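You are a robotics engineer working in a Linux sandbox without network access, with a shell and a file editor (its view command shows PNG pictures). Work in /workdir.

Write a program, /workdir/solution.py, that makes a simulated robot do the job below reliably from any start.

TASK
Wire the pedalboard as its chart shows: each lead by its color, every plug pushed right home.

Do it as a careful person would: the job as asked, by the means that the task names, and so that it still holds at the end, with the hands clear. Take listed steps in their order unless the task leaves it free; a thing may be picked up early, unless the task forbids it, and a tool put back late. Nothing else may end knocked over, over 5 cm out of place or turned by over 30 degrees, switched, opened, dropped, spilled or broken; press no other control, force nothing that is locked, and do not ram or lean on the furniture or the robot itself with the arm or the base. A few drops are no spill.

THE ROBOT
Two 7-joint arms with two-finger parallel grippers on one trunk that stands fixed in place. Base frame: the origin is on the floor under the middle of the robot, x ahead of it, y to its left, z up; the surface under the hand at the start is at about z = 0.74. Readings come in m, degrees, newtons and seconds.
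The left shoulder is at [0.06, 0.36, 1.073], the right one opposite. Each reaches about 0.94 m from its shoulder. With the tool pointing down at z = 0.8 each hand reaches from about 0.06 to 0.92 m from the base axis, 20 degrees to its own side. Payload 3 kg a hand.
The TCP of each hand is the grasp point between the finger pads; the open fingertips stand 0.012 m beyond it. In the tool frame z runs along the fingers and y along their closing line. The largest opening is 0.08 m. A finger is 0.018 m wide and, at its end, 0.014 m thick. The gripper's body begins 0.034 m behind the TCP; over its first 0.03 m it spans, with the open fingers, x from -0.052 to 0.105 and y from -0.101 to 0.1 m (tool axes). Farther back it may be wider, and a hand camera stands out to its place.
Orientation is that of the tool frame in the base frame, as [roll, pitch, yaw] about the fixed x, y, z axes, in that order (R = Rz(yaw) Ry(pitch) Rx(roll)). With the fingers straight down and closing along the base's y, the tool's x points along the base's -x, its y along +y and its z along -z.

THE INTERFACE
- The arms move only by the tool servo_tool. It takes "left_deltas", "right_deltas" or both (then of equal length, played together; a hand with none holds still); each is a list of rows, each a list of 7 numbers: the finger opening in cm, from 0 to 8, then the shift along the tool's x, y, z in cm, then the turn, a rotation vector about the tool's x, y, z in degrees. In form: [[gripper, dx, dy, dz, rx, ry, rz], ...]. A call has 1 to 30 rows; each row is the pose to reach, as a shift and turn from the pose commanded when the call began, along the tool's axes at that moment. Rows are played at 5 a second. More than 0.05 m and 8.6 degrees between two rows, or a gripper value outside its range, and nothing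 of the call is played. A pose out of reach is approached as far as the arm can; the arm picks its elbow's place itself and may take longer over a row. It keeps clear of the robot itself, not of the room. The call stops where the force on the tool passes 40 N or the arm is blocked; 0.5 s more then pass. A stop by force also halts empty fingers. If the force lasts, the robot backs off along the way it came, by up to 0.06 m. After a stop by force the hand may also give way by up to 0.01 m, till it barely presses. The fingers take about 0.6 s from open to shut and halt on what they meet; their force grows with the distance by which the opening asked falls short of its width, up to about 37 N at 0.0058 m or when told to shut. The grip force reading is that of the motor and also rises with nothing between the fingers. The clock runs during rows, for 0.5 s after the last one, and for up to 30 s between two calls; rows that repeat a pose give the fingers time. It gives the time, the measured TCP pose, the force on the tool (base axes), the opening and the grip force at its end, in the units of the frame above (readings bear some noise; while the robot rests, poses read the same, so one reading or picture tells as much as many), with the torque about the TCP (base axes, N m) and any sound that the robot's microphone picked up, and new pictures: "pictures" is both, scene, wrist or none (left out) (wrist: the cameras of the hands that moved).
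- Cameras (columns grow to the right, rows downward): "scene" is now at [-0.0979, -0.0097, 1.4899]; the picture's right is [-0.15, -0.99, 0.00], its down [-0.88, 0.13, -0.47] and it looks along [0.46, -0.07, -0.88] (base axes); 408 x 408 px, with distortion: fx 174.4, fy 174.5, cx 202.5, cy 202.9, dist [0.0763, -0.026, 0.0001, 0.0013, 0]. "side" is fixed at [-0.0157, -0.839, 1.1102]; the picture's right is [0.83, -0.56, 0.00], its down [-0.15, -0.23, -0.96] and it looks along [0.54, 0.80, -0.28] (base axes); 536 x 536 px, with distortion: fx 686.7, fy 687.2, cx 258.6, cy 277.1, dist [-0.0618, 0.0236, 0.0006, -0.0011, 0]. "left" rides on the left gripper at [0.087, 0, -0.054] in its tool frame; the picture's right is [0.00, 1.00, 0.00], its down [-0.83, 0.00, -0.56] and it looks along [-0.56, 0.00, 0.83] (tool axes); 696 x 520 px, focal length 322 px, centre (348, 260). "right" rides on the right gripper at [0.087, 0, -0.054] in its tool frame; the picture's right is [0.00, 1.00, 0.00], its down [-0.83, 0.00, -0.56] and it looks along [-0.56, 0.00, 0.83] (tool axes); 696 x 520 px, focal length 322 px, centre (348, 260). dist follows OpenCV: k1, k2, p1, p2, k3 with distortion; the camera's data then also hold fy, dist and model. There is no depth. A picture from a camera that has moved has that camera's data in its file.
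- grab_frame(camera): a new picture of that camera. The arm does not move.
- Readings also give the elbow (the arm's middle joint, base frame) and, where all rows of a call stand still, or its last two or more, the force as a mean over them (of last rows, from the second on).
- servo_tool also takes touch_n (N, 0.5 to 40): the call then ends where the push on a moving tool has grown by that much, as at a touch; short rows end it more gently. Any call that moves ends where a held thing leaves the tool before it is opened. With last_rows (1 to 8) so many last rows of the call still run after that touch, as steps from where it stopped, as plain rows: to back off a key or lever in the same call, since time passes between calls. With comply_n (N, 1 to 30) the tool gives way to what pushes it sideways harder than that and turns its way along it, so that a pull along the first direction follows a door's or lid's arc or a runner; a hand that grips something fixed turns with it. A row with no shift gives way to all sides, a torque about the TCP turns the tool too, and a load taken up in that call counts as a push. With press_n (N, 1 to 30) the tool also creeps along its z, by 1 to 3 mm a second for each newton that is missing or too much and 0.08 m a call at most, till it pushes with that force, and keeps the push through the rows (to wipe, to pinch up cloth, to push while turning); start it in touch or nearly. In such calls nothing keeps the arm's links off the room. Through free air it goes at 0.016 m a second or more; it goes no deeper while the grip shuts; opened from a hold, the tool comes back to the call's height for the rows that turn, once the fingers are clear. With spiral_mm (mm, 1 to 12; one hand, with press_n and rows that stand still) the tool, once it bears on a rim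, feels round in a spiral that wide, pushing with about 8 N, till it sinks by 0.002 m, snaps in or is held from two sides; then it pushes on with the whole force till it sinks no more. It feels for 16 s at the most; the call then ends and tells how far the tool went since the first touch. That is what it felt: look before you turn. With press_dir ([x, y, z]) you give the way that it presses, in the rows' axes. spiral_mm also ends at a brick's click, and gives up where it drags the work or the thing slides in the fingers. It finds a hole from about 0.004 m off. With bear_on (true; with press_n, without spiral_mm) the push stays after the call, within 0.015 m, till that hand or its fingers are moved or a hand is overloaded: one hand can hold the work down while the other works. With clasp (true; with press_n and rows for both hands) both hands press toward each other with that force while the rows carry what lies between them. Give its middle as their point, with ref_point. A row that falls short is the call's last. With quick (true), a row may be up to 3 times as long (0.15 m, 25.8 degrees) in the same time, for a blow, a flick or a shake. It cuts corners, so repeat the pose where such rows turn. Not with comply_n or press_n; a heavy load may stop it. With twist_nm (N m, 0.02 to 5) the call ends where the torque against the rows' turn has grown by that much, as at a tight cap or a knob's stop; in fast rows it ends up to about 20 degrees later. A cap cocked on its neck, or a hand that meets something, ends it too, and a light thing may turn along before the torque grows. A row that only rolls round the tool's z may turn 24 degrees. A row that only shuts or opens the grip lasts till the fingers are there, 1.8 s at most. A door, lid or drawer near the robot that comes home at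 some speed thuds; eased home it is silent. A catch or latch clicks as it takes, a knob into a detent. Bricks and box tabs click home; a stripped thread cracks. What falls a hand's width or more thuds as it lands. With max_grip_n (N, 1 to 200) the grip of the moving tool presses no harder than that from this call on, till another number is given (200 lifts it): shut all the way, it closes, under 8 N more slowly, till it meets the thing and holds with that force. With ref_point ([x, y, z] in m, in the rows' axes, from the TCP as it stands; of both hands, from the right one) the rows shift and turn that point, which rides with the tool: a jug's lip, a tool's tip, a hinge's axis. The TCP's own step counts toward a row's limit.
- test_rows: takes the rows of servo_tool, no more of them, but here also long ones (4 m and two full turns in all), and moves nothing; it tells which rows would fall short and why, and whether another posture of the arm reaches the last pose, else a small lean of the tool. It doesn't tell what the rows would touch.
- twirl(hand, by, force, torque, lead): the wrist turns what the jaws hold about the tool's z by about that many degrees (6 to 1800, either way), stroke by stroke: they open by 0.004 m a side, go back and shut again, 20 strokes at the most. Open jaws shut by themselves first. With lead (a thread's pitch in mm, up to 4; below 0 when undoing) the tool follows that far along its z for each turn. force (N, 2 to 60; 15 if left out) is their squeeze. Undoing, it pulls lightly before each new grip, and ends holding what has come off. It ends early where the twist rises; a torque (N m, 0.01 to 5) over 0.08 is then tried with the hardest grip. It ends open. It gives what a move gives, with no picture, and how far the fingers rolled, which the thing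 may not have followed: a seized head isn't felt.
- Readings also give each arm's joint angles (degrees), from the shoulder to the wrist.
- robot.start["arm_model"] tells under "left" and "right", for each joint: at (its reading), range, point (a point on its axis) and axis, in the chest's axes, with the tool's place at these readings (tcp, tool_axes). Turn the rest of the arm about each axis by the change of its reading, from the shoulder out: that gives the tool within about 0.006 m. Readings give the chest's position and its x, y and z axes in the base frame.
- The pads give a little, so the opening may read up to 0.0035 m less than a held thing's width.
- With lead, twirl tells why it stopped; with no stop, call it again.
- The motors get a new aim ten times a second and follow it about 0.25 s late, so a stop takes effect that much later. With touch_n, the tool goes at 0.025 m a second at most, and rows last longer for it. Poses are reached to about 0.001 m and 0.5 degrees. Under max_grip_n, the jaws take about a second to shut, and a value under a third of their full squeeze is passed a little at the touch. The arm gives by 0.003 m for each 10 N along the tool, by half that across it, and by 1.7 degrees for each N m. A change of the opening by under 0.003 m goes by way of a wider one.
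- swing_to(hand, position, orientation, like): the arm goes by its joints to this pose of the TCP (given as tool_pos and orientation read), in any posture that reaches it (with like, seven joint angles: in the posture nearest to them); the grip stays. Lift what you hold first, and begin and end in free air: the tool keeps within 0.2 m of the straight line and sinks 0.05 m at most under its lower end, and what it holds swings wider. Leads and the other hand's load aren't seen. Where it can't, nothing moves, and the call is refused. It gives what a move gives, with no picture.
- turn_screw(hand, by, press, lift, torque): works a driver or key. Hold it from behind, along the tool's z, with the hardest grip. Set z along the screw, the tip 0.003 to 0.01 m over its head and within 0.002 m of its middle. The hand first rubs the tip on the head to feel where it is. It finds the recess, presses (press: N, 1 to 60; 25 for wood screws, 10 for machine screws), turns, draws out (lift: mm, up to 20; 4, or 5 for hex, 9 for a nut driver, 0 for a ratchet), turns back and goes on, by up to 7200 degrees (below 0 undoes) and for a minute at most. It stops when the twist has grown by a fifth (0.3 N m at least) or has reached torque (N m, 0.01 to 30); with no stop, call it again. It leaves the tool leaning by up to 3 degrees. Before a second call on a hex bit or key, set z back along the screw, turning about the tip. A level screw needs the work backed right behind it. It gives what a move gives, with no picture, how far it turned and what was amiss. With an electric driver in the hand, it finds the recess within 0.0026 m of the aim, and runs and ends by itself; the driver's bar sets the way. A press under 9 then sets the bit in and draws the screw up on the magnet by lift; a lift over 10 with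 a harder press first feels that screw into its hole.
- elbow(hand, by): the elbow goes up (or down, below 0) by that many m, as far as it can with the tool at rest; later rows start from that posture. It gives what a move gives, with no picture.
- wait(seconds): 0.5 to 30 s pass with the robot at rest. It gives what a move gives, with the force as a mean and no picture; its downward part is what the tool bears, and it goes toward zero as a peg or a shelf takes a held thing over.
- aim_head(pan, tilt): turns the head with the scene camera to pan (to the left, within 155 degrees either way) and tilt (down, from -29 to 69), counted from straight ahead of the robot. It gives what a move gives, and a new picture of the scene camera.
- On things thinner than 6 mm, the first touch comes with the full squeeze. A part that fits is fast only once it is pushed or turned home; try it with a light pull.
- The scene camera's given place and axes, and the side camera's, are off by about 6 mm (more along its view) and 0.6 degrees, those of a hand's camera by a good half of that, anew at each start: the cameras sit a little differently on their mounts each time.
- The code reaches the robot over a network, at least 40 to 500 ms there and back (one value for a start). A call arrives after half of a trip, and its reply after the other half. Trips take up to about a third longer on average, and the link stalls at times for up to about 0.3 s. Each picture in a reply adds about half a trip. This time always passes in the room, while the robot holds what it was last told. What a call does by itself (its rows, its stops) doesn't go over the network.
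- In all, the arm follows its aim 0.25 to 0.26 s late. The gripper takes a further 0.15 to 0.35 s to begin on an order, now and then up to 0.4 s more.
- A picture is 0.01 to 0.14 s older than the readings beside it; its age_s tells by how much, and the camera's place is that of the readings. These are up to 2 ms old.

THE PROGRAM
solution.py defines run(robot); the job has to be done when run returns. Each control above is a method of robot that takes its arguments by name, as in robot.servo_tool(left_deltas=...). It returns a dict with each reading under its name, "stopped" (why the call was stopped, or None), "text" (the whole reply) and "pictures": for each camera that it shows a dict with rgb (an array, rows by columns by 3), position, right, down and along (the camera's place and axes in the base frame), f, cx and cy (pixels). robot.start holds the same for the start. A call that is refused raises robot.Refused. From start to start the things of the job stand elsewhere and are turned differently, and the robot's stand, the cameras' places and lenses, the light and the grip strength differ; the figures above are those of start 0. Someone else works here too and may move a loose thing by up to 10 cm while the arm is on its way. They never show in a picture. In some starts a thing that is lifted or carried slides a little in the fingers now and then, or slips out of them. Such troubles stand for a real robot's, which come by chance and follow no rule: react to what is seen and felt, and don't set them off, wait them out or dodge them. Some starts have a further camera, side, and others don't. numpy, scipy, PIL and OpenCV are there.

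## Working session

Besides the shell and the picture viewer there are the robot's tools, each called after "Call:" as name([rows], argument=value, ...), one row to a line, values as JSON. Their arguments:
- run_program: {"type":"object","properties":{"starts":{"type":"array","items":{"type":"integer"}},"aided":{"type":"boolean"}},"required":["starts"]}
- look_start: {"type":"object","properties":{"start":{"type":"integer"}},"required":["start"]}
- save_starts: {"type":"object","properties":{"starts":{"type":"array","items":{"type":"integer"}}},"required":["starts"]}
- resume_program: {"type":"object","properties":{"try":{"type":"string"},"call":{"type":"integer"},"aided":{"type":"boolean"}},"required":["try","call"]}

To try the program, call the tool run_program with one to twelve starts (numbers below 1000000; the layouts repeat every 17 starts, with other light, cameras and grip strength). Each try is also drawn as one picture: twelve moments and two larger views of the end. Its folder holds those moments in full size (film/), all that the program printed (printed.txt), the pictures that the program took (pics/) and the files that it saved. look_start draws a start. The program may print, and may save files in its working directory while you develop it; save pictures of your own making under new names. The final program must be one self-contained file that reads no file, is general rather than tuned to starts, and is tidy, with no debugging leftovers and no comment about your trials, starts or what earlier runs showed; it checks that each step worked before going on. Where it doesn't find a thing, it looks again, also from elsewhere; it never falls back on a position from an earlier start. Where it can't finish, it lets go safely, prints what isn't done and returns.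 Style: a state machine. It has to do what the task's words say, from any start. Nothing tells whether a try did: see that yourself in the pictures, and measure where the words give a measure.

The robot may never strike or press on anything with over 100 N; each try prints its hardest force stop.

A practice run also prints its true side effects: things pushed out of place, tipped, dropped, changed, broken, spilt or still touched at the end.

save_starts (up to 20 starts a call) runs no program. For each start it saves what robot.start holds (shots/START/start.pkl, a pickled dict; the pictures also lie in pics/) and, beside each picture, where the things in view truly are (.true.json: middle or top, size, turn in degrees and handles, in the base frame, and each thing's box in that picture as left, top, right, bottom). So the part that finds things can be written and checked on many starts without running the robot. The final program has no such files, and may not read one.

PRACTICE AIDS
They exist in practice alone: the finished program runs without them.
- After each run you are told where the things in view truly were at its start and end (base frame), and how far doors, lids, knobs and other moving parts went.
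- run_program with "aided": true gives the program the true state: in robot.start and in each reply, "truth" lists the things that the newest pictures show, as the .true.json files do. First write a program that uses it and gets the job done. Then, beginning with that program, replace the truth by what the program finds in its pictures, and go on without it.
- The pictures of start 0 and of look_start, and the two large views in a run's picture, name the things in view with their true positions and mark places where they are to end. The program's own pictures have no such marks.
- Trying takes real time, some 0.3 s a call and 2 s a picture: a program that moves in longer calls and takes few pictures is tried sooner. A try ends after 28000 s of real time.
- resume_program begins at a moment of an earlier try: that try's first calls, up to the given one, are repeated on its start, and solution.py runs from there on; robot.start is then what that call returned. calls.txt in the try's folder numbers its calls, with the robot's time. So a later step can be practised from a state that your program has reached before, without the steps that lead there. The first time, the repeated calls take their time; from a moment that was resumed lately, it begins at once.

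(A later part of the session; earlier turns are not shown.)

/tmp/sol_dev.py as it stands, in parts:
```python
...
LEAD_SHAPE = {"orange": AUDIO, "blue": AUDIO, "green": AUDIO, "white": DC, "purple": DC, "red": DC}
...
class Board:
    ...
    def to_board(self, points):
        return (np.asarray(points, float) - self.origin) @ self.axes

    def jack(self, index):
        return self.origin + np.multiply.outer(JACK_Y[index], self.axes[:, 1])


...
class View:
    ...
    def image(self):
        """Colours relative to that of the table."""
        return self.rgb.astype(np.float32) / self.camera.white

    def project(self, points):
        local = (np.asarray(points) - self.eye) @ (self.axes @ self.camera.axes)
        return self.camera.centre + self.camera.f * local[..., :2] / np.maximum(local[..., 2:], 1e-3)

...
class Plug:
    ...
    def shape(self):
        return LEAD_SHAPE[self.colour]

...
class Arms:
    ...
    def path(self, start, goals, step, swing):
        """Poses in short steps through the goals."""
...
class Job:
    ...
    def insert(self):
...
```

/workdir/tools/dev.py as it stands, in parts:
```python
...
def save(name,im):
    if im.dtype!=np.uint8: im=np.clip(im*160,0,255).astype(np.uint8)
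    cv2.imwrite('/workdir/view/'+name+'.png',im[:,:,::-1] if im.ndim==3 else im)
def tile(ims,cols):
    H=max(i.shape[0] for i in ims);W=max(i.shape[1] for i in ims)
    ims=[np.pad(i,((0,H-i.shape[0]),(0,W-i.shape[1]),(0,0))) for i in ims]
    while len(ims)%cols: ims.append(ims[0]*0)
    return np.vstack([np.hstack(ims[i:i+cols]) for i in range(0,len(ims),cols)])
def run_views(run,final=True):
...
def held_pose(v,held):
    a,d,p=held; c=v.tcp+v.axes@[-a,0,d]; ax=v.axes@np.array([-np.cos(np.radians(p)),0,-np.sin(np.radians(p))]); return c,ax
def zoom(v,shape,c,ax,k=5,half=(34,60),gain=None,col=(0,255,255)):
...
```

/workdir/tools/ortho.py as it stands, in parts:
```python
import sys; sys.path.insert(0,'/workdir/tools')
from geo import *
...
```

```bash
cd /workdir && ls runs/ | tail -12; ls runs/011_start11; cat runs/011_start11/log.txt | cut -c1-200
```

```text
008_start7
009_start0
009_start11
009_start4
009_start7
010_start4
011_start0
011_start10
011_start11
011_start3
011_start4
011_start7
calls.txt
film
film.png
log.txt
model.pkl
pics
printed.txt
solution.py
views.pkl
== find_board t=0
== calibrate t=2
left 0.28492701586692054 [ 631.4 -111.2  785.4] -3.619053598910164 [-0.2  2.8  0.8]
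right 0.24571952025663168 [ 631.7 -110.8  785.7] -3.3895375336174 [-4.1  3.3  3.5]
== study_chart t=35
== survey t=40
   orange 1 (d237 y251 h5.4 yaw89 p0 s0.99) [skew0 tilt4 open28 along-2 cost0.1]
   orange 2 (d237 y18 h5.4 yaw-90 p0 s1.00) [skew0 tilt4 open22 along-2 cost1.1]
   blue 4 (d87 y253 h5.4 yaw96 p0 s1.00) [skew-24 tilt4 open38 along2 cost1.8]
   blue 8 (d40 y-110 h5.4 yaw-84 p0 s1.00) [skew-64 tilt24 open73 along-3 cost4.4]
   green 10 (d123 y224 h5.4 yaw93 p0 s0.86) [skew0 tilt4 open28 along-2 cost0.1]
   green 11 (d108 y-4 h5.7 yaw-85 p0 s0.86) [skew0 tilt4 open28 along2 cost1.8]
   white 3 (d217 y113 h5.4 yaw90 p0 s0.96) [skew0 tilt4 open19 along-2 cost2.4]
   white 7 (d219 y-233 h5.7 yaw-92 p0 s0.87) [skew0 tilt4 open25 along-2 cost0.1]
   purple 5 (d79 y100 h5.4 yaw80 p0 s0.99) [skew51 tilt4 open44 along-6 cost5.2]
   purple 9 (d131 y-240 h5.7 yaw-98 p0 s0.82) [skew0 tilt4 open25 along-2 cost0.1]
   red 6 (d166 y283 h5.4 yaw96 p0 s0.97) [skew0 tilt4 open25 along-2 cost0.1]
   red 12 (d129 y-130 h5.7 yaw-85 p0 s0.95) [skew0 tilt4 open19 along-2 cost0.7]
   strain blue 4 117 [0.8 0.1 0.8 0.1]
== approach t=47
   right blue 4 (d87 y253 h5.4 yaw96 p0 s1.00) [skew-24 tilt4 open38 along2 cost1.8]
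   fit (d86 y252 h6.0 yaw98 p-1 s1.00) [skew-24 tilt3 open32 along2 cost2.0]
== take t=60
   down True None [ 0.7  0.1 -0.6] [-0.3 -0.2 -0.1]
   shut 12.4 [-1.5  7.2 -4.2] [-0.2 -0.2  0.3]
   lifted True 12.4 [ 0.1 -0.1 -0.3]
== carry t=72
   draw -0.3443250300868491 0.10335075044252107 0.20020000000000002
   carried 12.4 None [0.9 0.5 0. ]
== insert t=80
   jacks [1, 4, 6, 7] 0.13 [-0.1 -0.   0.1]
   push 8.0 [ 2.6  0.9 -1.4] [-1.3 -0.8 -0.6]  True
   push 8.0 [ 5.8  0.3 -1.3] [-0.8 -2.3  0.3]  False
   push 24.0 [30.8 -0.2 -2. ] [-18.5  -7.1   5.5] snap False
   !! move failed in move insert None {'right': array([-6.2, -0.9,  0.2,  0.1, -0.8, -0.2])} {'right': array([ 45.,  42., -14., 104.,  13.,  34.,  28.])}
== survey t=100
   orange 1 (d236 y252 h5.4 yaw89 p0 s0.99) [skew0 tilt4 open28 along-2 cost0.1]
   orange 2 (d236 y18 h5.4 yaw-89 p0 s1.00) [skew0 tilt4 open22 along-6 cost1.5]
   blue 8 (d210 y-125 h5.7 yaw-77 p0 s1.00) [skew0 tilt4 open28 along-2 cost0.2]
   green 10 (d123 y224 h5.4 yaw93 p0 s0.87) [skew0 tilt4 open28 along-2 cost0.1]
   green 11 (d108 y-5 h5.7 yaw-87 p0 s0.85) [skew0 tilt4 open22 along-2 cost1.4]
   white 3 (d218 y114 h5.7 yaw92 p0 s0.97) [skew0 tilt4 open19 along-2 cost2.3]
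   white 7 (d220 y-234 h5.7 yaw-92 p0 s0.83) [skew0 tilt4 open25 along-2 cost0.1]
   purple 5 (d79 y101 h5.7 yaw83 p0 s0.94) [skew34 tilt24 open34 along1 cost3.3]
   purple 9 (d131 y-240 h5.7 yaw-97 p0 s0.80) [skew0 tilt4 open25 along-2 cost0.1]
   red 6 (d167 y284 h5.4 yaw95 p0 s0.98) [skew0 tilt4 open25 along-2 cost0.1]
   red 12 (d132 y-132 h5.4 yaw-82 p0 s0.98) [skew0 tilt4 open25 along-6 cost1.1]
   strain blue 8 -80 [0.8 0.2 0.8 0.2]
== approach t=108
   right blue 8 (d210 y-125 h5.7 yaw-77 p0 s1.00) [skew0 tilt4 open28 along-2 cost0.2]
   fit (d211 y-125 h7.0 yaw-77 p-2 s1.00) [skew0 tilt2 open28 along-2 cost0.5]
== take t=120
   down True None [-0.3 -0.1  0. ] [ 0.  -0.3 -0.8]
   shut 12.5 [ 1.9  7.  -4.2] [ 0.2 -0.1  0.5]
   lifted True 12.5 [-0.2  0.1 -0.5]
== carry t=133
   carried 12.5 None [-0.2  0.1 -0.3]
== insert t=137
   jacks [5, 6, 8, 11, 12] 0.14 [ 0.1 -0.   0.2]
   push 8.0 [ 7.   0.2 -0.8] [-0.8 -0.2 -2.8]  False
   push 24.0 [29.6 -0.  -0.8] [-20.1  -1.4   4.8] snap False
   !! move failed in move insert None {'right': array([-6.7, -0. , -0.4,  0.2, -0.7, -0.2])} {'right': array([ 17.,  30.,   0., 124.,  -4.,  22.,  23.])}
   !! move failed in move insert None {'right': array([ 6.4,  0.5,  0.1, -0.1,  0.9,  0.4])} {'right': array([ 16.,  28.,   0., 124.,  -4.,  24.,  23.])}
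== survey t=156
   orange 1 (d237 y251 h5.4 yaw90 p0 s0.99) [skew0 tilt4 open28 along-2 cost0.1]
   orange 2 (d237 y17 h5.4 yaw-91 p0 s1.00) [skew0 tilt4 open28 along-2 cost0.1]
   green 10 (d123 y223 h5.4 yaw93 p0 s0.87) [skew0 tilt4 open28 along-2 cost0.1]
   green 11 (d108 y-4 h5.7 yaw-85 p0 s0.86) [skew0 tilt4 open22 along-6 cost1.4]
   white 3 (d206 y45 h5.7 yaw133 p0 s0.96) [skew0 tilt4 open19 along-2 cost0.2]
   white 7 (d52 y-161 h5.7 yaw-140 p0 s0.93) none
   purple 5 (d80 y100 h5.4 yaw82 p0 s0.88) [skew34 tilt24 open34 along1 cost2.8]
   purple 9 (d128 y-236 h5.7 yaw-114 p0 s0.81) [skew0 tilt4 open25 along-2 cost0.1]
   red 6 (d167 y284 h5.4 yaw95 p0 s0.96) [skew0 tilt4 open25 along-2 cost0.1]
   red 12 (d131 y-133 h5.4 yaw-81 p0 s0.97) [skew0 tilt4 open25 along-2 cost0.4]
   strain white 3 130 [inf 0.1 inf 0.1]
== approach t=164
   right white 3 (d206 y45 h5.7 yaw133 p0 s0.96) [skew0 tilt4 open19 along-2 cost0.2]
   fit (d204 y43 h5.9 yaw135 p-1 s1.00) [skew0 tilt3 open25 along-2 cost0.2]
== take t=176
   down True None [ 1.1 -0.2 -1. ] [-1.1  0.1 -0.2]
   shut 10.3 [ 3.   7.2 -3.8] [-0.1 -0.1 -0.1]
   lifted True 10.3 [ 0.1 -0.  -0.1]
== carry t=190
   draw -0.3095291826530229 0.01958575172100019 0.19085000000000002
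   carried 10.2 None [ 0.3  0.1 -0.4]
== insert t=198
   jacks [1, 5, 6] 0.02 [0.7 0.2 0. ]
   push 8.0 [ 4.5 -0.1  0.4] [-5.5 -1.2  0.7]  False
   push 24.0 [10.3 -0.   0.2] [-23.6  -4.8   6.2] snap False
   !! move failed in move insert None {'right': array([-8.1,  1. ,  0.6,  0. , -0.7, -0.3])} {'right': array([38., 43., -5., 99.,  2., 36., 36.])}
== survey t=214
   !! move failed in move travel None {'right': array([ 6.6, -0.5,  0.9,  0. ,  0.9,  0.3])} {'right': array([ 38.,  35.,  -6., 100.,   1.,  42.,  36.])}
   orange 1 (d236 y252 h5.4 yaw90 p0 s0.98) [skew0 tilt4 open28 along-2 cost0.1]
   orange 2 (d236 y18 h5.4 yaw-91 p0 s1.00) [skew0 tilt4 open28 along-2 cost0.1]
   green 10 (d123 y224 h5.4 yaw93 p0 s0.87) [skew0 tilt4 open28 along-2 cost0.1]
   green 11 (d108 y-4 h5.7 yaw-85 p0 s0.85) [skew0 tilt4 open22 along-6 cost2.1]
   white 7 (d124 y-132 h5.7 yaw-98 p0 s0.93) [skew-51 tilt4 open50 along2 cost5.1]
   purple 5 (d79 y105 h5.7 yaw83 p0 s0.73) [skew34 tilt24 open33 along-3 cost3.7]
   purple 9 (d130 y-239 h5.7 yaw-94 p0 s0.79) [skew0 tilt4 open25 along-2 cost0.1]
   red 6 (d167 y283 h5.4 yaw95 p0 s0.96) [skew0 tilt4 open25 along-2 cost0.1]
   red 12 (d138 y-132 h5.4 yaw-87 p0 s0.98) [skew0 tilt4 open15 along-30 cost4.2]
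   strain white 7 -50 [inf 0.1 inf 0.1]
== approach t=224
   right white 7 (d124 y-132 h5.7 yaw-98 p0 s0.93) [skew-51 tilt4 open50 along2 cost5.1]
   fit (d124 y-132 h7.5 yaw-96 p2 s0.82) [skew-58 tilt5 open59 along2 cost6.0]
== take t=235
   down False stopped in row 7 (right hand): the force on the tool changed by as much as was asked; the commanded pose now lies on the row's line, as far along as the tool got [-0.2 -0.   2.3] [-0.1  
   shut 10.2 [-1.2  8.8 -3. ] [ 0.1 -0.   0.4]
   lifted True 10.2 [-0.1  0.3 -0.1]
== lay_down t=248
   place [-180.   20.  -32.] -60.0
== survey t=258
   orange 1 (d236 y251 h5.4 yaw90 p0 s0.99) [skew0 tilt4 open28 along-2 cost0.1]
   orange 2 (d236 y17 h5.4 yaw-89 p0 s0.99) [skew0 tilt4 open28 along-2 cost0.1]
   green 10 (d123 y223 h5.4 yaw93 p0 s0.86) [skew0 tilt4 open28 along-2 cost0.1]
   green 11 (d108 y-4 h5.7 yaw-85 p0 s0.85) [skew0 tilt4 open22 along-2 cost1.6]
   white 7 (d178 y9 h5.4 yaw-62 p0 s0.96) [skew0 tilt4 open25 along2 cost0.9]
   purple 5 (d81 y84 h5.7 yaw82 p0 s0.99) [skew43 tilt14 open47 along-6 cost3.5]
   purple 9 (d130 y-257 h5.7 yaw-88 p0 s0.78) [skew0 tilt4 open25 along-2 cost0.1]
   red 6 (d165 y288 h5.4 yaw89 p0 s0.97) [skew0 tilt4 open25 along-2 cost0.1]
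   red 12 (d165 y-126 h5.7 yaw-84 p0 s0.93) [skew0 tilt4 open25 along-2 cost0.1]
   strain white 7 -66 [0.  0.1 0.  0.1]
== approach t=266
   right white 7 (d178 y9 h5.4 yaw-62 p0 s0.96) [skew0 tilt4 open25 along2 cost0.9]
   fit (d177 y12 h9.6 yaw-58 p6 s1.00) [skew0 tilt10 open25 along2 cost1.0]
== take t=277
   down True None [ 0.3  0.5 -0.1] [0.1 0.2 0.2]
   shut 9.9 [-2.   4.7 -4.1] [ 0.   0.1 -0.1]
   lifted True 9.9 [-0.   0.  -0.3]
== carry t=290
   carried 9.9 None [ 0.4 -0.1 -0.3]
== insert t=295
   jacks [5, 9, 10] 0.16 [ 0.4  0.3 -0.1]
   push 8.0 [-0.2  0.1  0.4] [ 0.9 -0.9  1.7]  True
   push 8.0 [3.6 0.  0.4] [-5.7 -0.1  3.4]  False
   push 24.0 [11.4  0.1 -0.7] [-22.9  -3.8   7. ] snap False
   !! move failed in move insert None {'right': array([-7.4,  0.7, -1.3,  0.1, -0.9, -0.3])} {'right': array([ 26.,  34.,  -4., 118.,   2.,  26.,  23.])}
== survey t=315
   orange 1 (d235 y251 h5.4 yaw92 p0 s1.00) [skew0 tilt4 open28 along-2 cost0.1]
   orange 2 (d237 y17 h5.4 yaw-91 p0 s1.00) [skew0 tilt4 open28 along-2 cost0.1]
   green 10 (d123 y224 h5.4 yaw93 p0 s0.89) [skew0 tilt4 open28 along-2 cost0.1]
   green 11 (d109 y-9 h5.4 yaw-87 p0 s0.64) [skew0 tilt4 open28 along2 cost1.6]
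   purple 5 (d81 y84 h5.7 yaw82 p0 s0.98) [skew64 tilt14 open69 along-6 cost4.3]
   purple 9 (d131 y-257 h5.7 yaw-88 p0 s0.81) [skew0 tilt4 open25 along-2 cost0.1]
   red 6 (d164 y286 h5.4 yaw87 p0 s0.98) [skew0 tilt4 open25 along-2 cost0.1]
   red 12 (d166 y-131 h5.4 yaw-84 p0 s0.99) [skew0 tilt4 open25 along-2 cost0.1]
   strain purple 9 -92 [inf 0.1 inf 0.1]
== approach t=324
   right purple 9 (d131 y-257 h5.7 yaw-88 p0 s0.81) [skew0 tilt4 open25 along-2 cost0.1]
   fit (d131 y-256 h5.3 yaw-89 p-0 s1.00) [skew0 tilt4 open25 along-2 cost0.1]
== take t=336
   down True None [ 1.2 -0.2  0.6] [0.1 0.7 0.2]
   shut 9.7 [ 2.  8. -4.] [-0.2  0.1  0.2]
   lifted True 9.7 [-0.2  0.  -0.2]
== carry t=346
   draw -0.341347286749382 -0.09865060946911816 0.19085000000000002
   carried 9.7 None [ 0.4 -0.5  0.1]
== insert t=353
   jacks [6, 11, 12] 0.10 [0.5 0.  0.1]
   push 8.0 [ 4.7 -0.  -0.1] [-5.8 -2.   1.8]  False
   push 24.0 [10.4 -0.  -0.9] [-23.7  -2.6   7.8] snap False
   !! move failed in move insert None {'right': array([-7.7,  0.8, -0.4, -0.1, -0.9, -0.3])} {'right': array([ 16.,  30.,  -2., 125.,   0.,  23.,  17.])}
== survey t=370
   !! move failed in move travel None {'right': array([ 6.8, -0.2, -1. ,  0. ,  1. ,  0.4])} {'right': array([ 16.,  20.,  -3., 126.,  -0.,  30.,  17.])}
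   orange 1 (d236 y251 h5.4 yaw89 p0 s1.00) [skew0 tilt4 open28 along-2 cost0.1]
   orange 2 (d237 y17 h5.4 yaw-91 p0 s1.00) [skew0 tilt4 open28 along-2 cost0.3]
   green 10 (d120 y226 h5.4 yaw76 p0 s0.87) [skew0 tilt4 open28 along-2 cost0.1]
   green 11 (d189 y8 h5.7 yaw-112 p0 s0.87) [skew0 tilt4 open22 along-6 cost3.1]
   purple 5 (d131 y12 h5.7 yaw17 p0 s0.70) [skew64 tilt4 open69 along-2 cost5.1]
   red 6 (d165 y286 h5.4 yaw88 p0 s1.00) [skew0 tilt4 open25 along-2 cost0.1]
   red 12 (d165 y-129 h5.7 yaw-85 p0 s0.75) [skew0 tilt4 open25 along-2 cost0.1]
   strain purple 5 -50 [0.1 0.1 0.1 0.1]
== approach t=378
   right purple 5 (d131 y12 h5.7 yaw17 p0 s0.70) [skew64 tilt4 open69 along-2 cost5.1]
   fit (d130 y12 h5.4 yaw18 p0 s0.61) [skew64 tilt4 open69 along-2 cost5.1]
== take t=390
   down True None [ 0.2 -1.1 -0.7] [0.9 0.5 0.2]
   shut 10.1 [ 0.1  7.8 -3.8] [-0.2  0.2 -0.2]
   lifted True 10.1 [-0.4  0.1 -0.5]
== lay_down t=404
   place [-140.  -60.  -32.] 35.0
   !! move failed in move lay_down None {'right': array([ 2.6,  4.7,  4.4, -0.4,  0.4, -0.1])} {'right': array([ 14.,  27.,   7., 141., -19.,   8.,   8.])}
== survey t=417
== finish t=417
```

View /workdir/runs/011_start11/film.png

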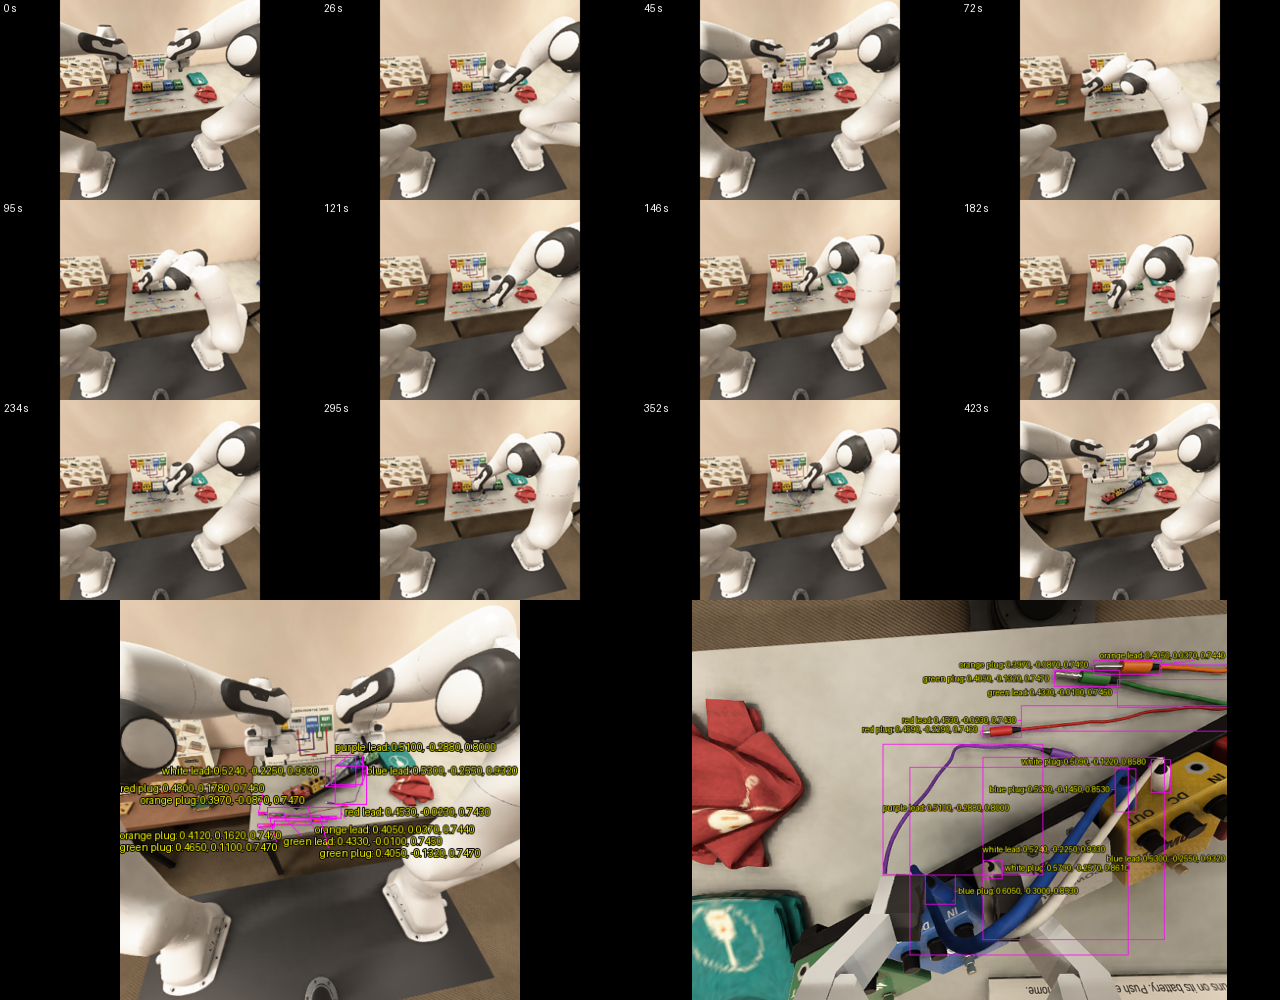

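```bash
cd /workdir && for s in 0 4 7; do echo "#### $s"; grep -v -E '^   (orange|white|blue|green|purple|red) [0-9]' runs/011_start$s/log.txt | grep -v -E "move failed in move (insert|travel) None|^== (take|carry|insert|approach)|strain" | cut -c1-170; done
```

```text
#### 0
== find_board t=0
== calibrate t=2
left 0.24292056241268403 [532.  -93.6 786.1] -3.9215742584387936 [-1.5 -2.1  6.7]
right 0.2627345482253508 [532.4 -93.6 785.2] -3.816446122657583 [ 1.4 -0.9 -2.3]
== study_chart t=37
== survey t=42
   right green 10 (d65 y148 h6.1 yaw95 p0 s0.95) [skew58 tilt24 open61 along-3 cost3.2]
   fit (d66 y149 h6.4 yaw93 p0 s0.95) [skew58 tilt24 open55 along-2 cost4.2]
   down True None [-0.6 -0.3 -0.3] [0.2 0.3 1.4]
   shut 12.2 [  1.8  10.2 -24. ] [-0.9 -0.1  2.9]
   lifted True 12.2 [-0.2  0.2  0.1]
== lay_down t=73
   place [-140.  140.  -32.] 10.0
   draw -0.26608490290640957 0.07949979575629548 0.1287
== survey t=86
   right purple 9 (d68 y-259 h5.2 yaw-86 p0 s0.83) [skew-64 tilt4 open69 along-2 cost2.7]
   fit (d68 y-256 h5.3 yaw-86 p0 s1.00) [skew-64 tilt4 open69 along-2 cost2.7]
   down True None [ 0.  -1.3 -0.3] [-0.9 -0.1  1. ]
   shut 10.2 [ 0.4  7.8 -4. ] [0.1 0.1 0.2]
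   lifted True 10.2 [ 0.   0.  -0.2]
== lay_down t=116
   place [-140. -260.  -32.] -10.0
   draw -0.3332151147413117 -0.11701813781959475 0.19085000000000002
   !! move failed in move lay_down None {'right': array([-103.7,  122.8,   81.1,  -30.4,   -3.5,   -0.1])} {'right': array([-23., -99.,  80., 174.,  80.,  99.,  27.])}
== survey t=130
   right purple 5 (d107 y11 h5.2 yaw41 p0 s1.00) [skew0 tilt4 open25 along-2 cost0.1]
   fit (d108 y10 h5.8 yaw41 p-1 s0.98) [skew0 tilt3 open25 along-2 cost0.1]
   down True None [-0.8 -0.  -0. ] [-0.3 -0.9 -0.2]
   shut 9.9 [ 2.7  7.6 -4.1] [-0.1  0.  -0.1]
   lifted True 9.9 [-0.1 -0.3  0.2]
   carried 9.9 None [ 0.2 -0.1 -0.2]
   jacks [2, 3, 7, 8] 0.23 [-0.4  0.2 -0.1]
   push 8.0 [3.2 0.1 0.2] [-5.9 -1.1 -0.6]  False
   push 8.0 [ 4.2 -0.1  0.2] [-8.5  0.3  2. ]  False
   push 24.0 [8.8 0.1 0.1] [ 0.1 -0.9 -0.8] snap True
== survey t=187
   right purple 9 (d166 y-215 h5.2 yaw-69 p0 s0.95) [skew0 tilt4 open25 along-2 cost0.1]
   fit (d166 y-214 h5.2 yaw-69 p0 s1.00) [skew0 tilt4 open25 along-2 cost0.3]
   down True None [-0.4  1.4  0.5] [-0.6 -1.1  0.2]
   shut 9.7 [ 3.5  8.9 -3.9] [-0. -0. -0.]
   lifted True 9.7 [-0.  -0.2 -0.3]
   carried 9.7 None [ 0.1 -0.1  0.1]
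   jacks [6, 7, 11, 12, 13] 0.11 [-0.   0.   0.1]
   push 8.0 [-0.5  0.2 -0.1] [ 0.9 -0.2  0.4]  True
   push 8.0 [4.2 0.  0.3] [-6.5 -0.6  3.5]  False
   push 24.0 [ 9.4 -0.   0. ] [-25.3  -2.1   7.1] snap False
== survey t=243
   right red 12 (d107 y-290 h5.2 yaw-75 p0 s0.90) [skew0 tilt4 open25 along2 cost0.4]
   fit (d107 y-288 h5.5 yaw-73 p-0 s1.00) [skew0 tilt14 open25 along-2 cost0.7]
   down True None [0.6 0.9 0.7] [-0.7 -0.1  0.2]
   shut 9.6 [  2.5  10.6 -13.7] [ 0.1 -0.1 -0. ]
   lifted True 9.6 [-0.1 -0.1 -0.3]
== lay_down t=280
   place [-140. -280.  -32.] -10.0
== survey t=295
   right red 12 (d137 y-286 h5.2 yaw-22 p0 s0.96) [skew0 tilt4 open25 along-2 cost0.1]
   !! swing refused right it found no way there; nothing moved
   fit (d137 y-285 h5.6 yaw-21 p-1 s1.00) [skew0 tilt3 open25 along-2 cost0.1]
   down False stopped in row 7 (right hand): the force on the tool changed by as much as was asked; the commanded pose now lies on the row's line, as far along as the too
   shut 9.8 [ 2.5  7.6 -3.7] [-0.1 -0.1  0.2]
   lifted True 9.8 [-0.4  0.   0.1]
   carried 9.8 None [0.4 0.1 0. ]
   push 8.0 [ 0.5 -0.3 -0.1] [-1.2 -0.7  2.2]  True
   push 8.0 [ 4.6 -0.3 -0.1] [-5.5 -1.9  2.1]  False
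   push 24.0 [10.  -0.  -0.2] [-22.2  -4.5   7.8] snap False
== survey t=354
   right red 6 (d174 y76 h5.2 yaw82 p0 s1.00) [skew0 tilt4 open19 along2 cost3.1]
   fit (d174 y74 h6.2 yaw79 p-0 s1.00) [skew0 tilt4 open19 along2 cost4.5]
   down False stopped in row 6 (right hand): the force on the tool changed by as much as was asked; the commanded pose now lies on the row's line, as far along as the too
   shut 0.1 [-3.6 16.9 -3.8] [-0.5 -1.2  7.2]
   lifted True 0.1 [-0.   0.1  0. ]
== survey t=386
== finish t=386
#### 4
== find_board t=0
== calibrate t=2
left 0.22455923922400794 [619.3 -78.6 786.2] -0.2045001654157271 [1.1 0.3 3.5]
right 0.14965939403592357 [619.3 -78.3 785.6] -0.5393701561922567 [2.7 0.4 2.7]
== study_chart t=38
== survey t=42
   left red 12 (d104 y-134 h5.6 yaw-98 p0 s1.00) [skew34 tilt4 open39 along-2 cost1.5]
   fit (d104 y-133 h5.5 yaw-98 p0 s1.00) [skew34 tilt4 open39 along-2 cost1.5]
   down True None [ 0.   0.4 -0.1] [-0.8  0.  -0.1]
   shut 9.8 [ 1.9  8.9 -3.9] [0.1 0.1 0.2]
   lifted True 9.8 [ 0.1  0.2 -0.3]
== lay_down t=71
   place [-140. -140.  -32.] -10.0
   draw -0.37767439187846286 0.051110444889391954 0.22935000000000003
== survey t=87
   left purple 5 (d56 y90 h5.6 yaw95 p0 s0.99) [skew64 tilt24 open69 along-3 cost3.5]
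   fit (d56 y89 h5.6 yaw95 p-1 s0.99) [skew64 tilt24 open69 along-3 cost3.5]
   down True None [0.1 0.2 0.3] [-0.1 -0.2 -0.9]
   shut 2.1 [  0.4  15.  -24.3] [-1.  -0.6  3.8]
   lifted True 2.1 [ 0.2  0.1 -0.3]
== lay_down t=116
   place [-140.   60.  -32.] 10.0
   draw -0.33218573872849494 -0.04038232124018945 0.19085000000000002
== survey t=129
   left green 10 (d111 y295 h6.2 yaw87 p0 s0.75) [skew0 tilt4 open28 along-2 cost0.1]
   fit (d110 y294 h7.1 yaw87 p-1 s0.94) [skew0 tilt3 open28 along-2 cost0.1]
   down True None [ 0.   0.1 -0.3] [-0.3  0.1 -0.3]
   shut 12.1 [ 1.9  7.  -4. ] [0.1 0.1 0. ]
   lifted True 12.1 [-0.1  0.2 -0.3]
   draw -0.278796909531527 0.1910484070345318 0.1287
   carried 12.1 None [ 0.3 -0.2 -0.1]
   jacks [7, 10, 13] 0.20 [-0.7  0.1 -0.1]
   push 8.0 [ 5.7  0.3 -0.2] [-0.3  0.3 -1.7]  False
   push 24.0 [30.7  0.3 -0.8] [-19.2  11.4   5. ] snap True
== survey t=183
   left green 11 (d200 y-42 h6.2 yaw-234 p0 s0.97) [skew0 tilt4 open22 along-6 cost3.5]
   fit (d201 y-37 h9.4 yaw-231 p-8 s0.88) [skew0 tilt-4 open22 along-2 cost2.7]
   down False stopped in row 7 (left hand): the force on the tool changed by as much as was asked; the commanded pose now lies on the row's line, as far along as the tool
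   shut 12.2 [ 2.3  9.4 -3.9] [-0.7 -0.6  2. ]
   lifted True 12.1 [-0.2  0.1  0.1]
== lay_down t=218
   place [-100.  -80.  -32.] -35.0
== survey t=234
   right green 11 (d147 y-108 h6.2 yaw-77 p0 s0.98) [skew0 tilt4 open28 along2 cost1.9]
   fit (d147 y-106 h6.9 yaw-76 p-0 s0.96) [skew-12 tilt4 open33 along2 cost5.1]
   down False stopped in row 6 (right hand): the force on the tool changed by as much as was asked; the commanded pose now lies on the row's line, as far along as the too
   shut 0.0 [-2.2 19.  -3.8] [ 0.9 -0.6  7.8]
   lifted True 0.0 [-0.1  0.1  0.3]
== survey t=265
   right green 11 (d144 y-109 h6.2 yaw-75 p0 s0.98) [skew0 tilt4 open28 along2 cost1.1]
   fit (d146 y-106 h6.9 yaw-75 p-0 s0.97) [skew-12 tilt4 open33 along2 cost4.1]
   down False stopped in row 6 (right hand): the force on the tool changed by as much as was asked; the commanded pose now lies on the row's line, as far along as the too
   !! move failed in move take stopped in row 1 (right hand): the force on the tool passed its limit at 40 N (the readings are from after the stop); the commanded pose is
   shut 0.0 [-3.2 19.  -4. ] [-0.2 -0.4  3. ]
   lifted True 0.0 [ 0.  -0.2  0.2]
== survey t=296
   right green 11 (d147 y-111 h6.2 yaw-74 p0 s0.98) [skew0 tilt4 open22 along2 cost1.4]
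   fit (d147 y-109 h6.7 yaw-75 p-0 s0.94) [skew-24 tilt4 open38 along2 cost4.1]
   down False stopped in row 7 (right hand): the force on the tool changed by as much as was asked; the commanded pose now lies on the row's line, as far along as the too
   shut 0.0 [-3.  18.9 -4. ] [ 0.7 -0.4 11.8]
   lifted True 0.0 [-0.2 -0.1 -0. ]
== survey t=329
== finish t=329
#### 7
== find_board t=0
== calibrate t=2
left 0.28712970918963426 [614.4  30.1 785.5] -5.296196460131693 [ 1.2 -0.6  1.1]
right 0.2999043489198506 [614.4  29.8 785.5] -5.37147524603565 [-2.2 -2.3 -3.4]
== study_chart t=39
== survey t=47
   right purple 9 (d56 y-273 h5.5 yaw-86 p0 s0.95) [skew-64 tilt14 open69 along-2 cost3.0]
   fit (d56 y-273 h5.4 yaw-87 p0 s1.00) [skew-64 tilt14 open69 along-2 cost3.0]
   down True None [0.5 0.  0.4] [-1.1 -0.9 -0.3]
   shut 9.6 [  0.4  10.3 -13.9] [-0.1  0.1 -0. ]
   lifted True 9.6 [-0.2  0.1  0.1]
== lay_down t=79
   place [-140. -280.  -32.] -10.0
   draw -0.3414217096027661 -0.11423216715017494 0.19085000000000002
== survey t=96
   left red 12 (d103 y-159 h5.5 yaw-92 p0 s0.97) [skew-12 tilt24 open30 along-3 cost1.6]
   fit (d103 y-158 h6.1 yaw-93 p-2 s1.00) [skew-12 tilt22 open30 along-3 cost1.7]
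   down True None [0.3 0.3 0.1] [-0.2  0.4  0.1]
   shut 9.9 [  1.9  11.4 -23.8] [-0.1  0.   0.6]
   lifted True 9.9 [-0.1  0.3  0.3]
== lay_down t=134
   place [-170. -160.  -32.] -10.0
   draw -0.38356302238241835 0.04382786408524422 0.22935000000000003
== survey t=150
   right red 12 (d166 y-166 h5.5 yaw-22 p0 s1.00) [skew0 tilt4 open25 along-2 cost0.2]
   fit (d165 y-166 h6.2 yaw-20 p1 s1.00) [skew0 tilt5 open25 along-2 cost0.1]
   down True None [-0.4 -0.8 -0.7] [ 0.6  0.2 -0.9]
   shut 10.0 [ 2.1  7.3 -4.2] [-0.  -0.1 -0.2]
   lifted True 10.0 [-0.   0.2 -0.1]
   draw -0.38415006501927107 -0.002329741261936996 0.22935000000000003
   carried 10.0 None [ 0.3 -0.1 -0.3]
   jacks [9, 10] 0.21 [-0.6 -0.  -0. ]
   push 8.0 [ 0.8 -1.4 -1. ] [-1.5  0.2  0. ]  True
   push 8.0 [ 0.9 -1.  -0.9] [-0.7 -0.1  1.1]  True
   push 8.0 [ 4.3 -0.4  0.6] [-5.4  2.6  3.7]  True
   push 24.0 [ 9.7 -0.1  0.5] [-0.3  0.7 -0.7] snap True
== survey t=220
   left red 6 (d108 y129 h5.5 yaw84 p0 s1.00) [skew0 tilt4 open25 along-6 cost2.1]
   fit (d108 y128 h5.8 yaw86 p-1 s1.00) [skew0 tilt3 open25 along-6 cost2.6]
   down True None [-0.6  0.5 -0.1] [-0.2 -0.8  0. ]
   shut 9.9 [ 5.5  7.7 -4.1] [-0.  -0.1 -0.1]
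   lifted True 9.9 [ 0.   0.2 -0.2]
   carried 9.9 None [-0.3 -0.3  0.2]
   jacks [3, 4, 8, 9] 0.22 [-0.1 -0.1  0.1]
   push 8.0 [ 2.1  0.9 -0.2] [-0.9  0.7  0.4]  True
   push 8.0 [ 1.8  0.6 -0.5] [-1.5  1.9  0.6]  True
   push 8.0 [ 1.9  1.  -1.2] [-7.6  0.3  0.4]  True
   push 8.0 [ 1.6  1.  -1.9] [-1.1 -0.  -0.5]  True
   push 8.0 [ 2.1  0.7 -2.3] [-1.3 -0.4 -0.9]  True
== lay_down t=292
   place [-130. -100.  -32.] 10.0
== survey t=303
   right red 6 (d124 y-98 h5.5 yaw11 p0 s0.99) [skew0 tilt4 open19 along-2 cost0.5]
   fit (d125 y-98 h6.7 yaw8 p-5 s0.99) [skew0 tilt-1 open25 along-2 cost0.1]
   down True None [-1.1 -0.6  0.8] [-0.7  0.7 -0.2]
   shut 9.7 [ 3.2  7.2 -3.7] [-0.1  0.  -0.1]
   lifted True 9.7 [-0.2  0.  -0.1]
   carried 9.7 None [0.1 0.2 0.2]
   jacks [3, 4, 8, 9] 0.23 [-0.   0.1 -0. ]
   push 8.0 [ 3.8 -0.2  0.4] [-5.4 -2.8  2.2]  False
   push 24.0 [ 9.4 -0.   0. ] [-24.6  -8.1   8.2] snap False
== survey t=361
   left green 10 (d113 y212 h5.5 yaw94 p0 s0.93) [skew0 tilt4 open28 along-2 cost0.1]
   fit (d113 y211 h6.9 yaw95 p-0 s0.95) [skew0 tilt4 open28 along-2 cost0.1]
   down True None [ 0.5  0.7 -0.4] [-0.4 -0.3  0.3]
   shut 12.5 [ 1.5  6.5 -3.7] [0.2 0.  0.1]
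   lifted True 12.5 [-0.1  0.3 -0.2]
   draw -0.2803693037704932 0.10192076550491601 0.1287
   carried 12.5 None [-0.3  0.4  0.9]
   jacks [7, 10, 13] 0.13 [-0.2 -0.1  0.1]
   push 8.0 [ 5.9 -0.4 -0. ] [-0.1 -1.3 -1.1]  False
   push 24.0 [30.2 -0.6  0. ] [-21.7   5.1   5.7] snap True
== survey t=425
   left green 11 (d199 y-55 h5.5 yaw-256 p0 s0.99) [skew-58 tilt4 open55 along-2 cost3.4]
   fit (d198 y-53 h8.8 yaw-252 p-7 s0.99) [skew-24 tilt-2 open32 along-2 cost2.7]
   down False stopped in row 7 (left hand): the force on the tool changed by as much as was asked; the commanded pose now lies on the row's line, as far along as the tool
   shut 12.6 [ 2.8  7.1 -4.4] [-0.3 -0.2  0.6]
   lifted True 12.6 [-0.1  0.3  0.1]
   carried 12.6 None [ 0.5 -0.1 -0.5]
   jacks [8, 11] 0.02 [-0.3 -0.2 -0.1]
   push 8.0 [ 5.5 -0.5 -1.6] [-2.2  1.4 -4. ]  False
   push 24.0 [30.1 -0.9 -1.1] [-19.1   5.2   4. ] snap False
== survey t=490
== finish t=490
```

```bash
cd /workdir && cat > tools/show.py <<'EOF'
"""show.py RUN t0 t1 [cols scale] : montage of logged views in a time window (turned so that the board is up)"""
import sys; sys.path.insert(0,'/workdir/tools')
from dev import *
run=sys.argv[1]; cams,V=run_views(run)
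sel=sys.argv[2]
if '-' in sel:
    t0,t1=map(float,sel.split('-')); S=[v for v in V if t0<=v.time<=t1]
else:
    S=[min(V,key=lambda v:abs(v.time-float(t[:-1] if t[-1] in 'lr' else t))+(1e3 if t[-1] in 'lr' and v.hand[0]!=t[-1] else 0)) for t in sel.split(',')]
cols=int(sys.argv[3]) if len(sys.argv)>3 else 3; k=float(sys.argv[4]) if len(sys.argv)>4 else 0.6
ims=[]
for v in S:
    im=np.clip(255*(v.image/1.4)**.8,0,255).astype(np.uint8)[::-1,::-1]
    im=cv2.resize(im,None,fx=k,fy=k,interpolation=cv2.INTER_AREA)
    cv2.putText(im,'%s %s %.0f'%(v.hand[0],v.tag,v.time),(4,14),0,0.5,(255,255,0),1)
    ims.append(im)
save('a',tile(ims,cols)); print([(v.hand[0],v.tag,round(v.time)) for v in S])
EOF
python3 tools/show.py 011_start4 228-262 3 0.66
```

```text
[('l', 'lay_down', 234), ('l', 'survey', 242), ('r', 'survey', 242), ('r', 'approach', 251), ('r', 'approach', 254)]
```

View /workdir/view/a.png

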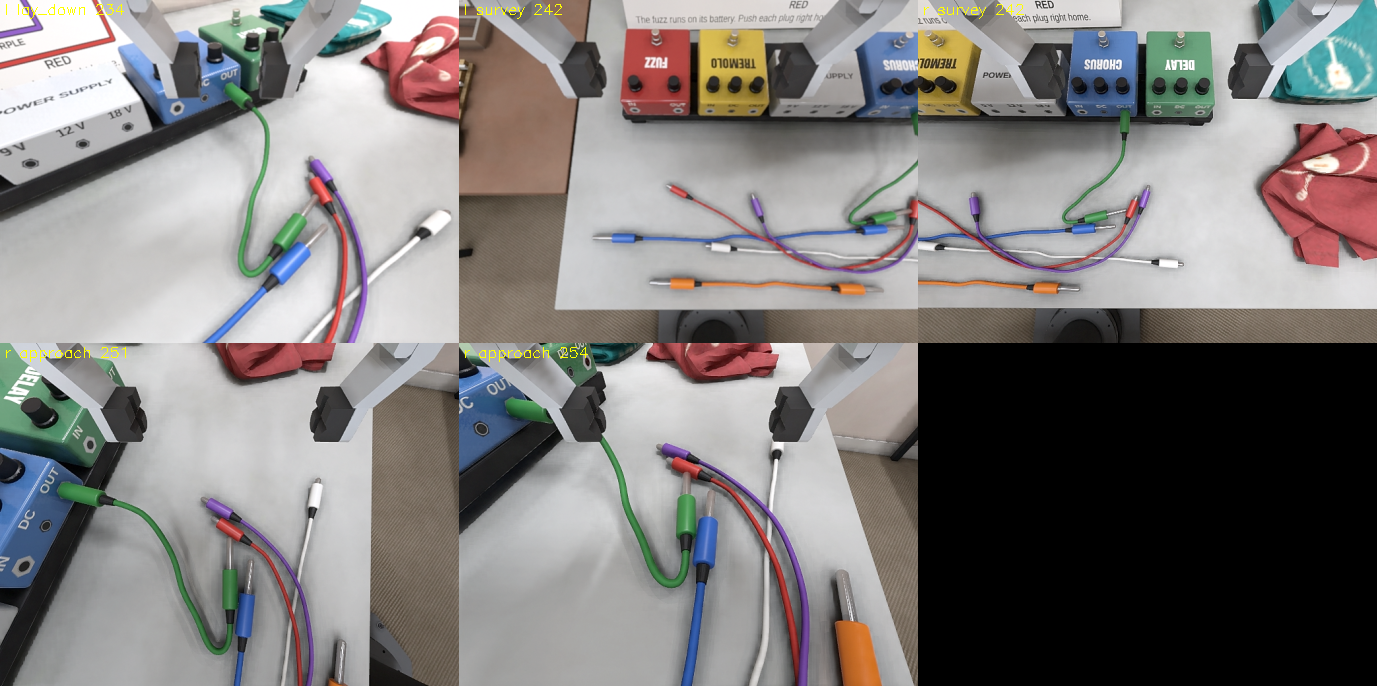

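```bash
cd /workdir && cat > /tmp/z1.py <<'EOF'
import sys; sys.path.insert(0,'/workdir/tools')
from dev import *
cams,V=run_views('011_start7')
ims=[]
for v in V:
    if 252<=v.time<=292 and v.extra.get('held') is not None and v.opening<0.02:
        c,ax=held_pose(v,v.extra['held']); sh=LEAD_SHAPE[v.extra['colour']]
        im=zoom(v,sh,c,ax,k=4,half=(30,62))
        b=Board(*v.extra['board']); 
        u=v.project(c+ax*0.002); x0,y0=int(u[0])-30,int(u[1])-62-8
        p=(v.project(b.jack(v.extra['jack']))-[x0,y0]+.5)*4; p=np.array(im.shape[1::-1])-p
        cv2.circle(im,(int(p[0]),int(p[1])),3,(255,0,255),-1)
        cv2.putText(im,'%s %.0f'%(v.tag,v.time),(4,14),0,0.5,(255,255,0),1); ims.append(im)
save('a',tile(ims,6)); print(len(ims))
EOF
python3 /tmp/z1.py; grep -n -A12 "^.*t=2[5-9]" runs/011_start7/calls.txt | head -5; sed -n 1,3p runs/011_start7/calls.txt
```

```text
8
1 2.0 s servo_tool
2 5.9 s swing_to
3 8.1 s servo_tool
```

View /workdir/view/a.png

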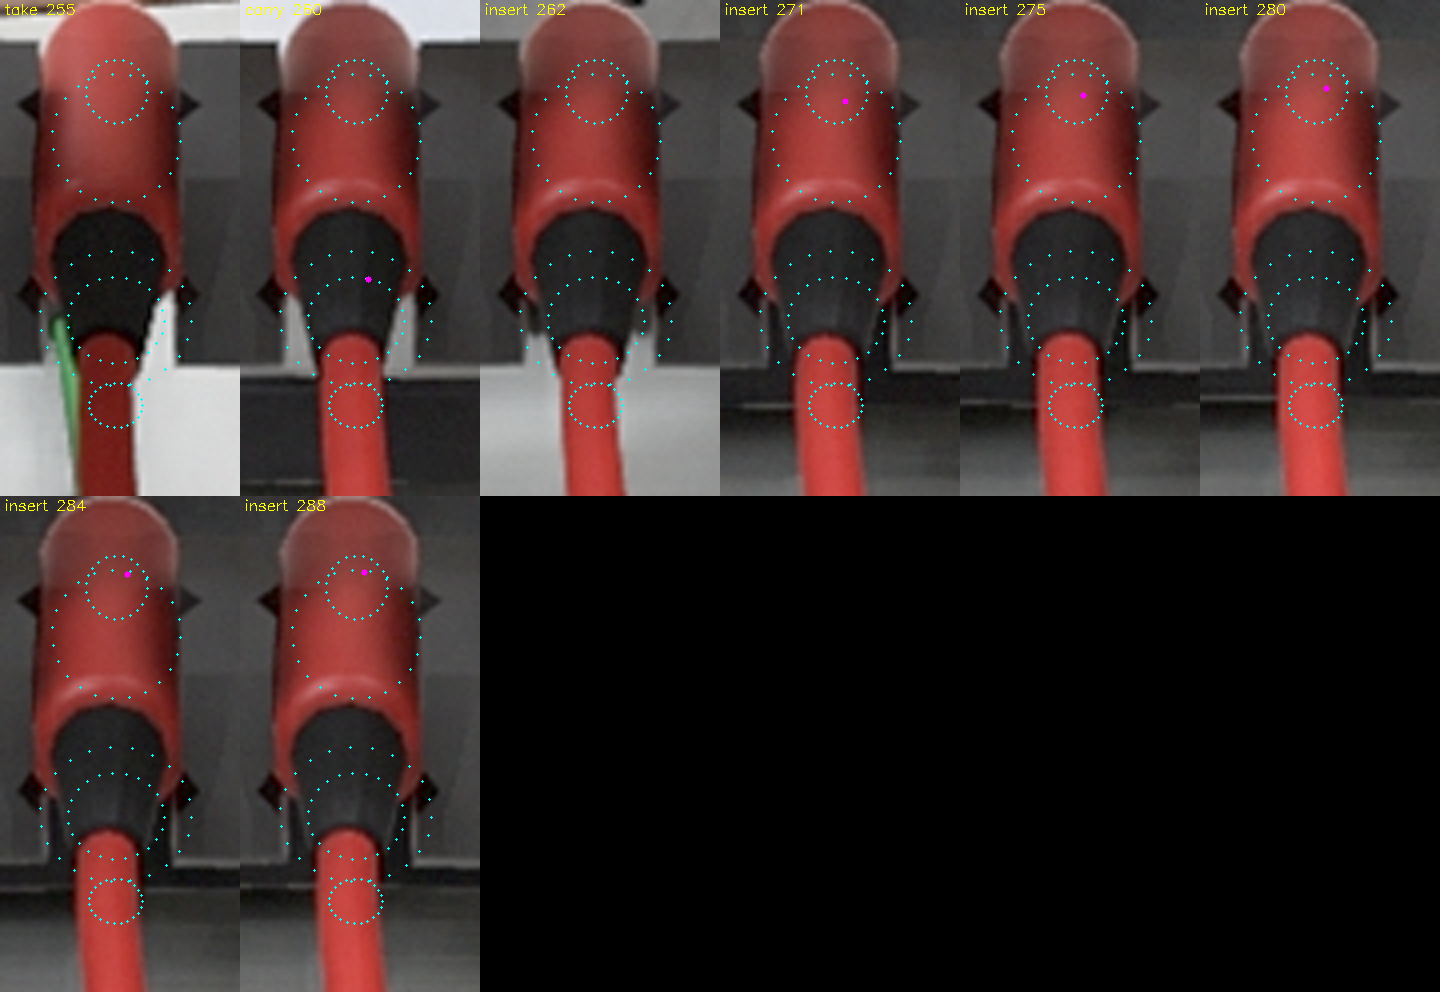

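```bash
cd /workdir && cat > /tmp/z2.py <<'EOF'
import sys; sys.path.insert(0,'/workdir/tools')
from dev import *
import pickle
D=[]
for s in (0,3,4,7,10,11):
    cams,V=run_views('011_start%d'%s)
    for i,v in enumerate(V):
        if v.extra.get('held') is not None and 0.001<v.opening<0.0135 and v.tag in('take','carry','insert','lay_down'):
            b=Board(*v.extra['board']); c,ax=held_pose(v,v.extra['held']); sh=LEAD_SHAPE[v.extra['colour']]
            gap=-b.to_board(c+ax*(sh.body/2+sh.pin))[0]
            v.run=s; v.gap=gap; v.home=v.extra['jack'] in v.extra['plugged']; D.append(v)
pickle.dump(D,open('/tmp/held.pkl','wb'))
S=[v for v in D if v.tag=='insert' and v.gap>0.02]
print(len(D),len(S),sum(v.home for v in D))
ims=[]
for v in S[:20]:
    c,ax=held_pose(v,v.extra['held']); sh=LEAD_SHAPE[v.extra['colour']]
    u=v.project(c); x0,y0=int(u[0])-36,int(u[1])-62
    im=np.clip(255*(v.image[y0:y0+150,x0:x0+72]/1.2)**.7,0,255).astype(np.uint8)
    im=np.ascontiguousarray(cv2.resize(im,None,fx=2.2,fy=2.2,interpolation=cv2.INTER_CUBIC)[::-1,::-1])
    cv2.putText(im,'%d %.0f'%(v.run,v.time),(4,14),0,0.5,(255,255,0),1); ims.append(im)
save('a',tile(ims,10))
EOF
python3 /tmp/z2.py
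```

```text
133 22 20
```

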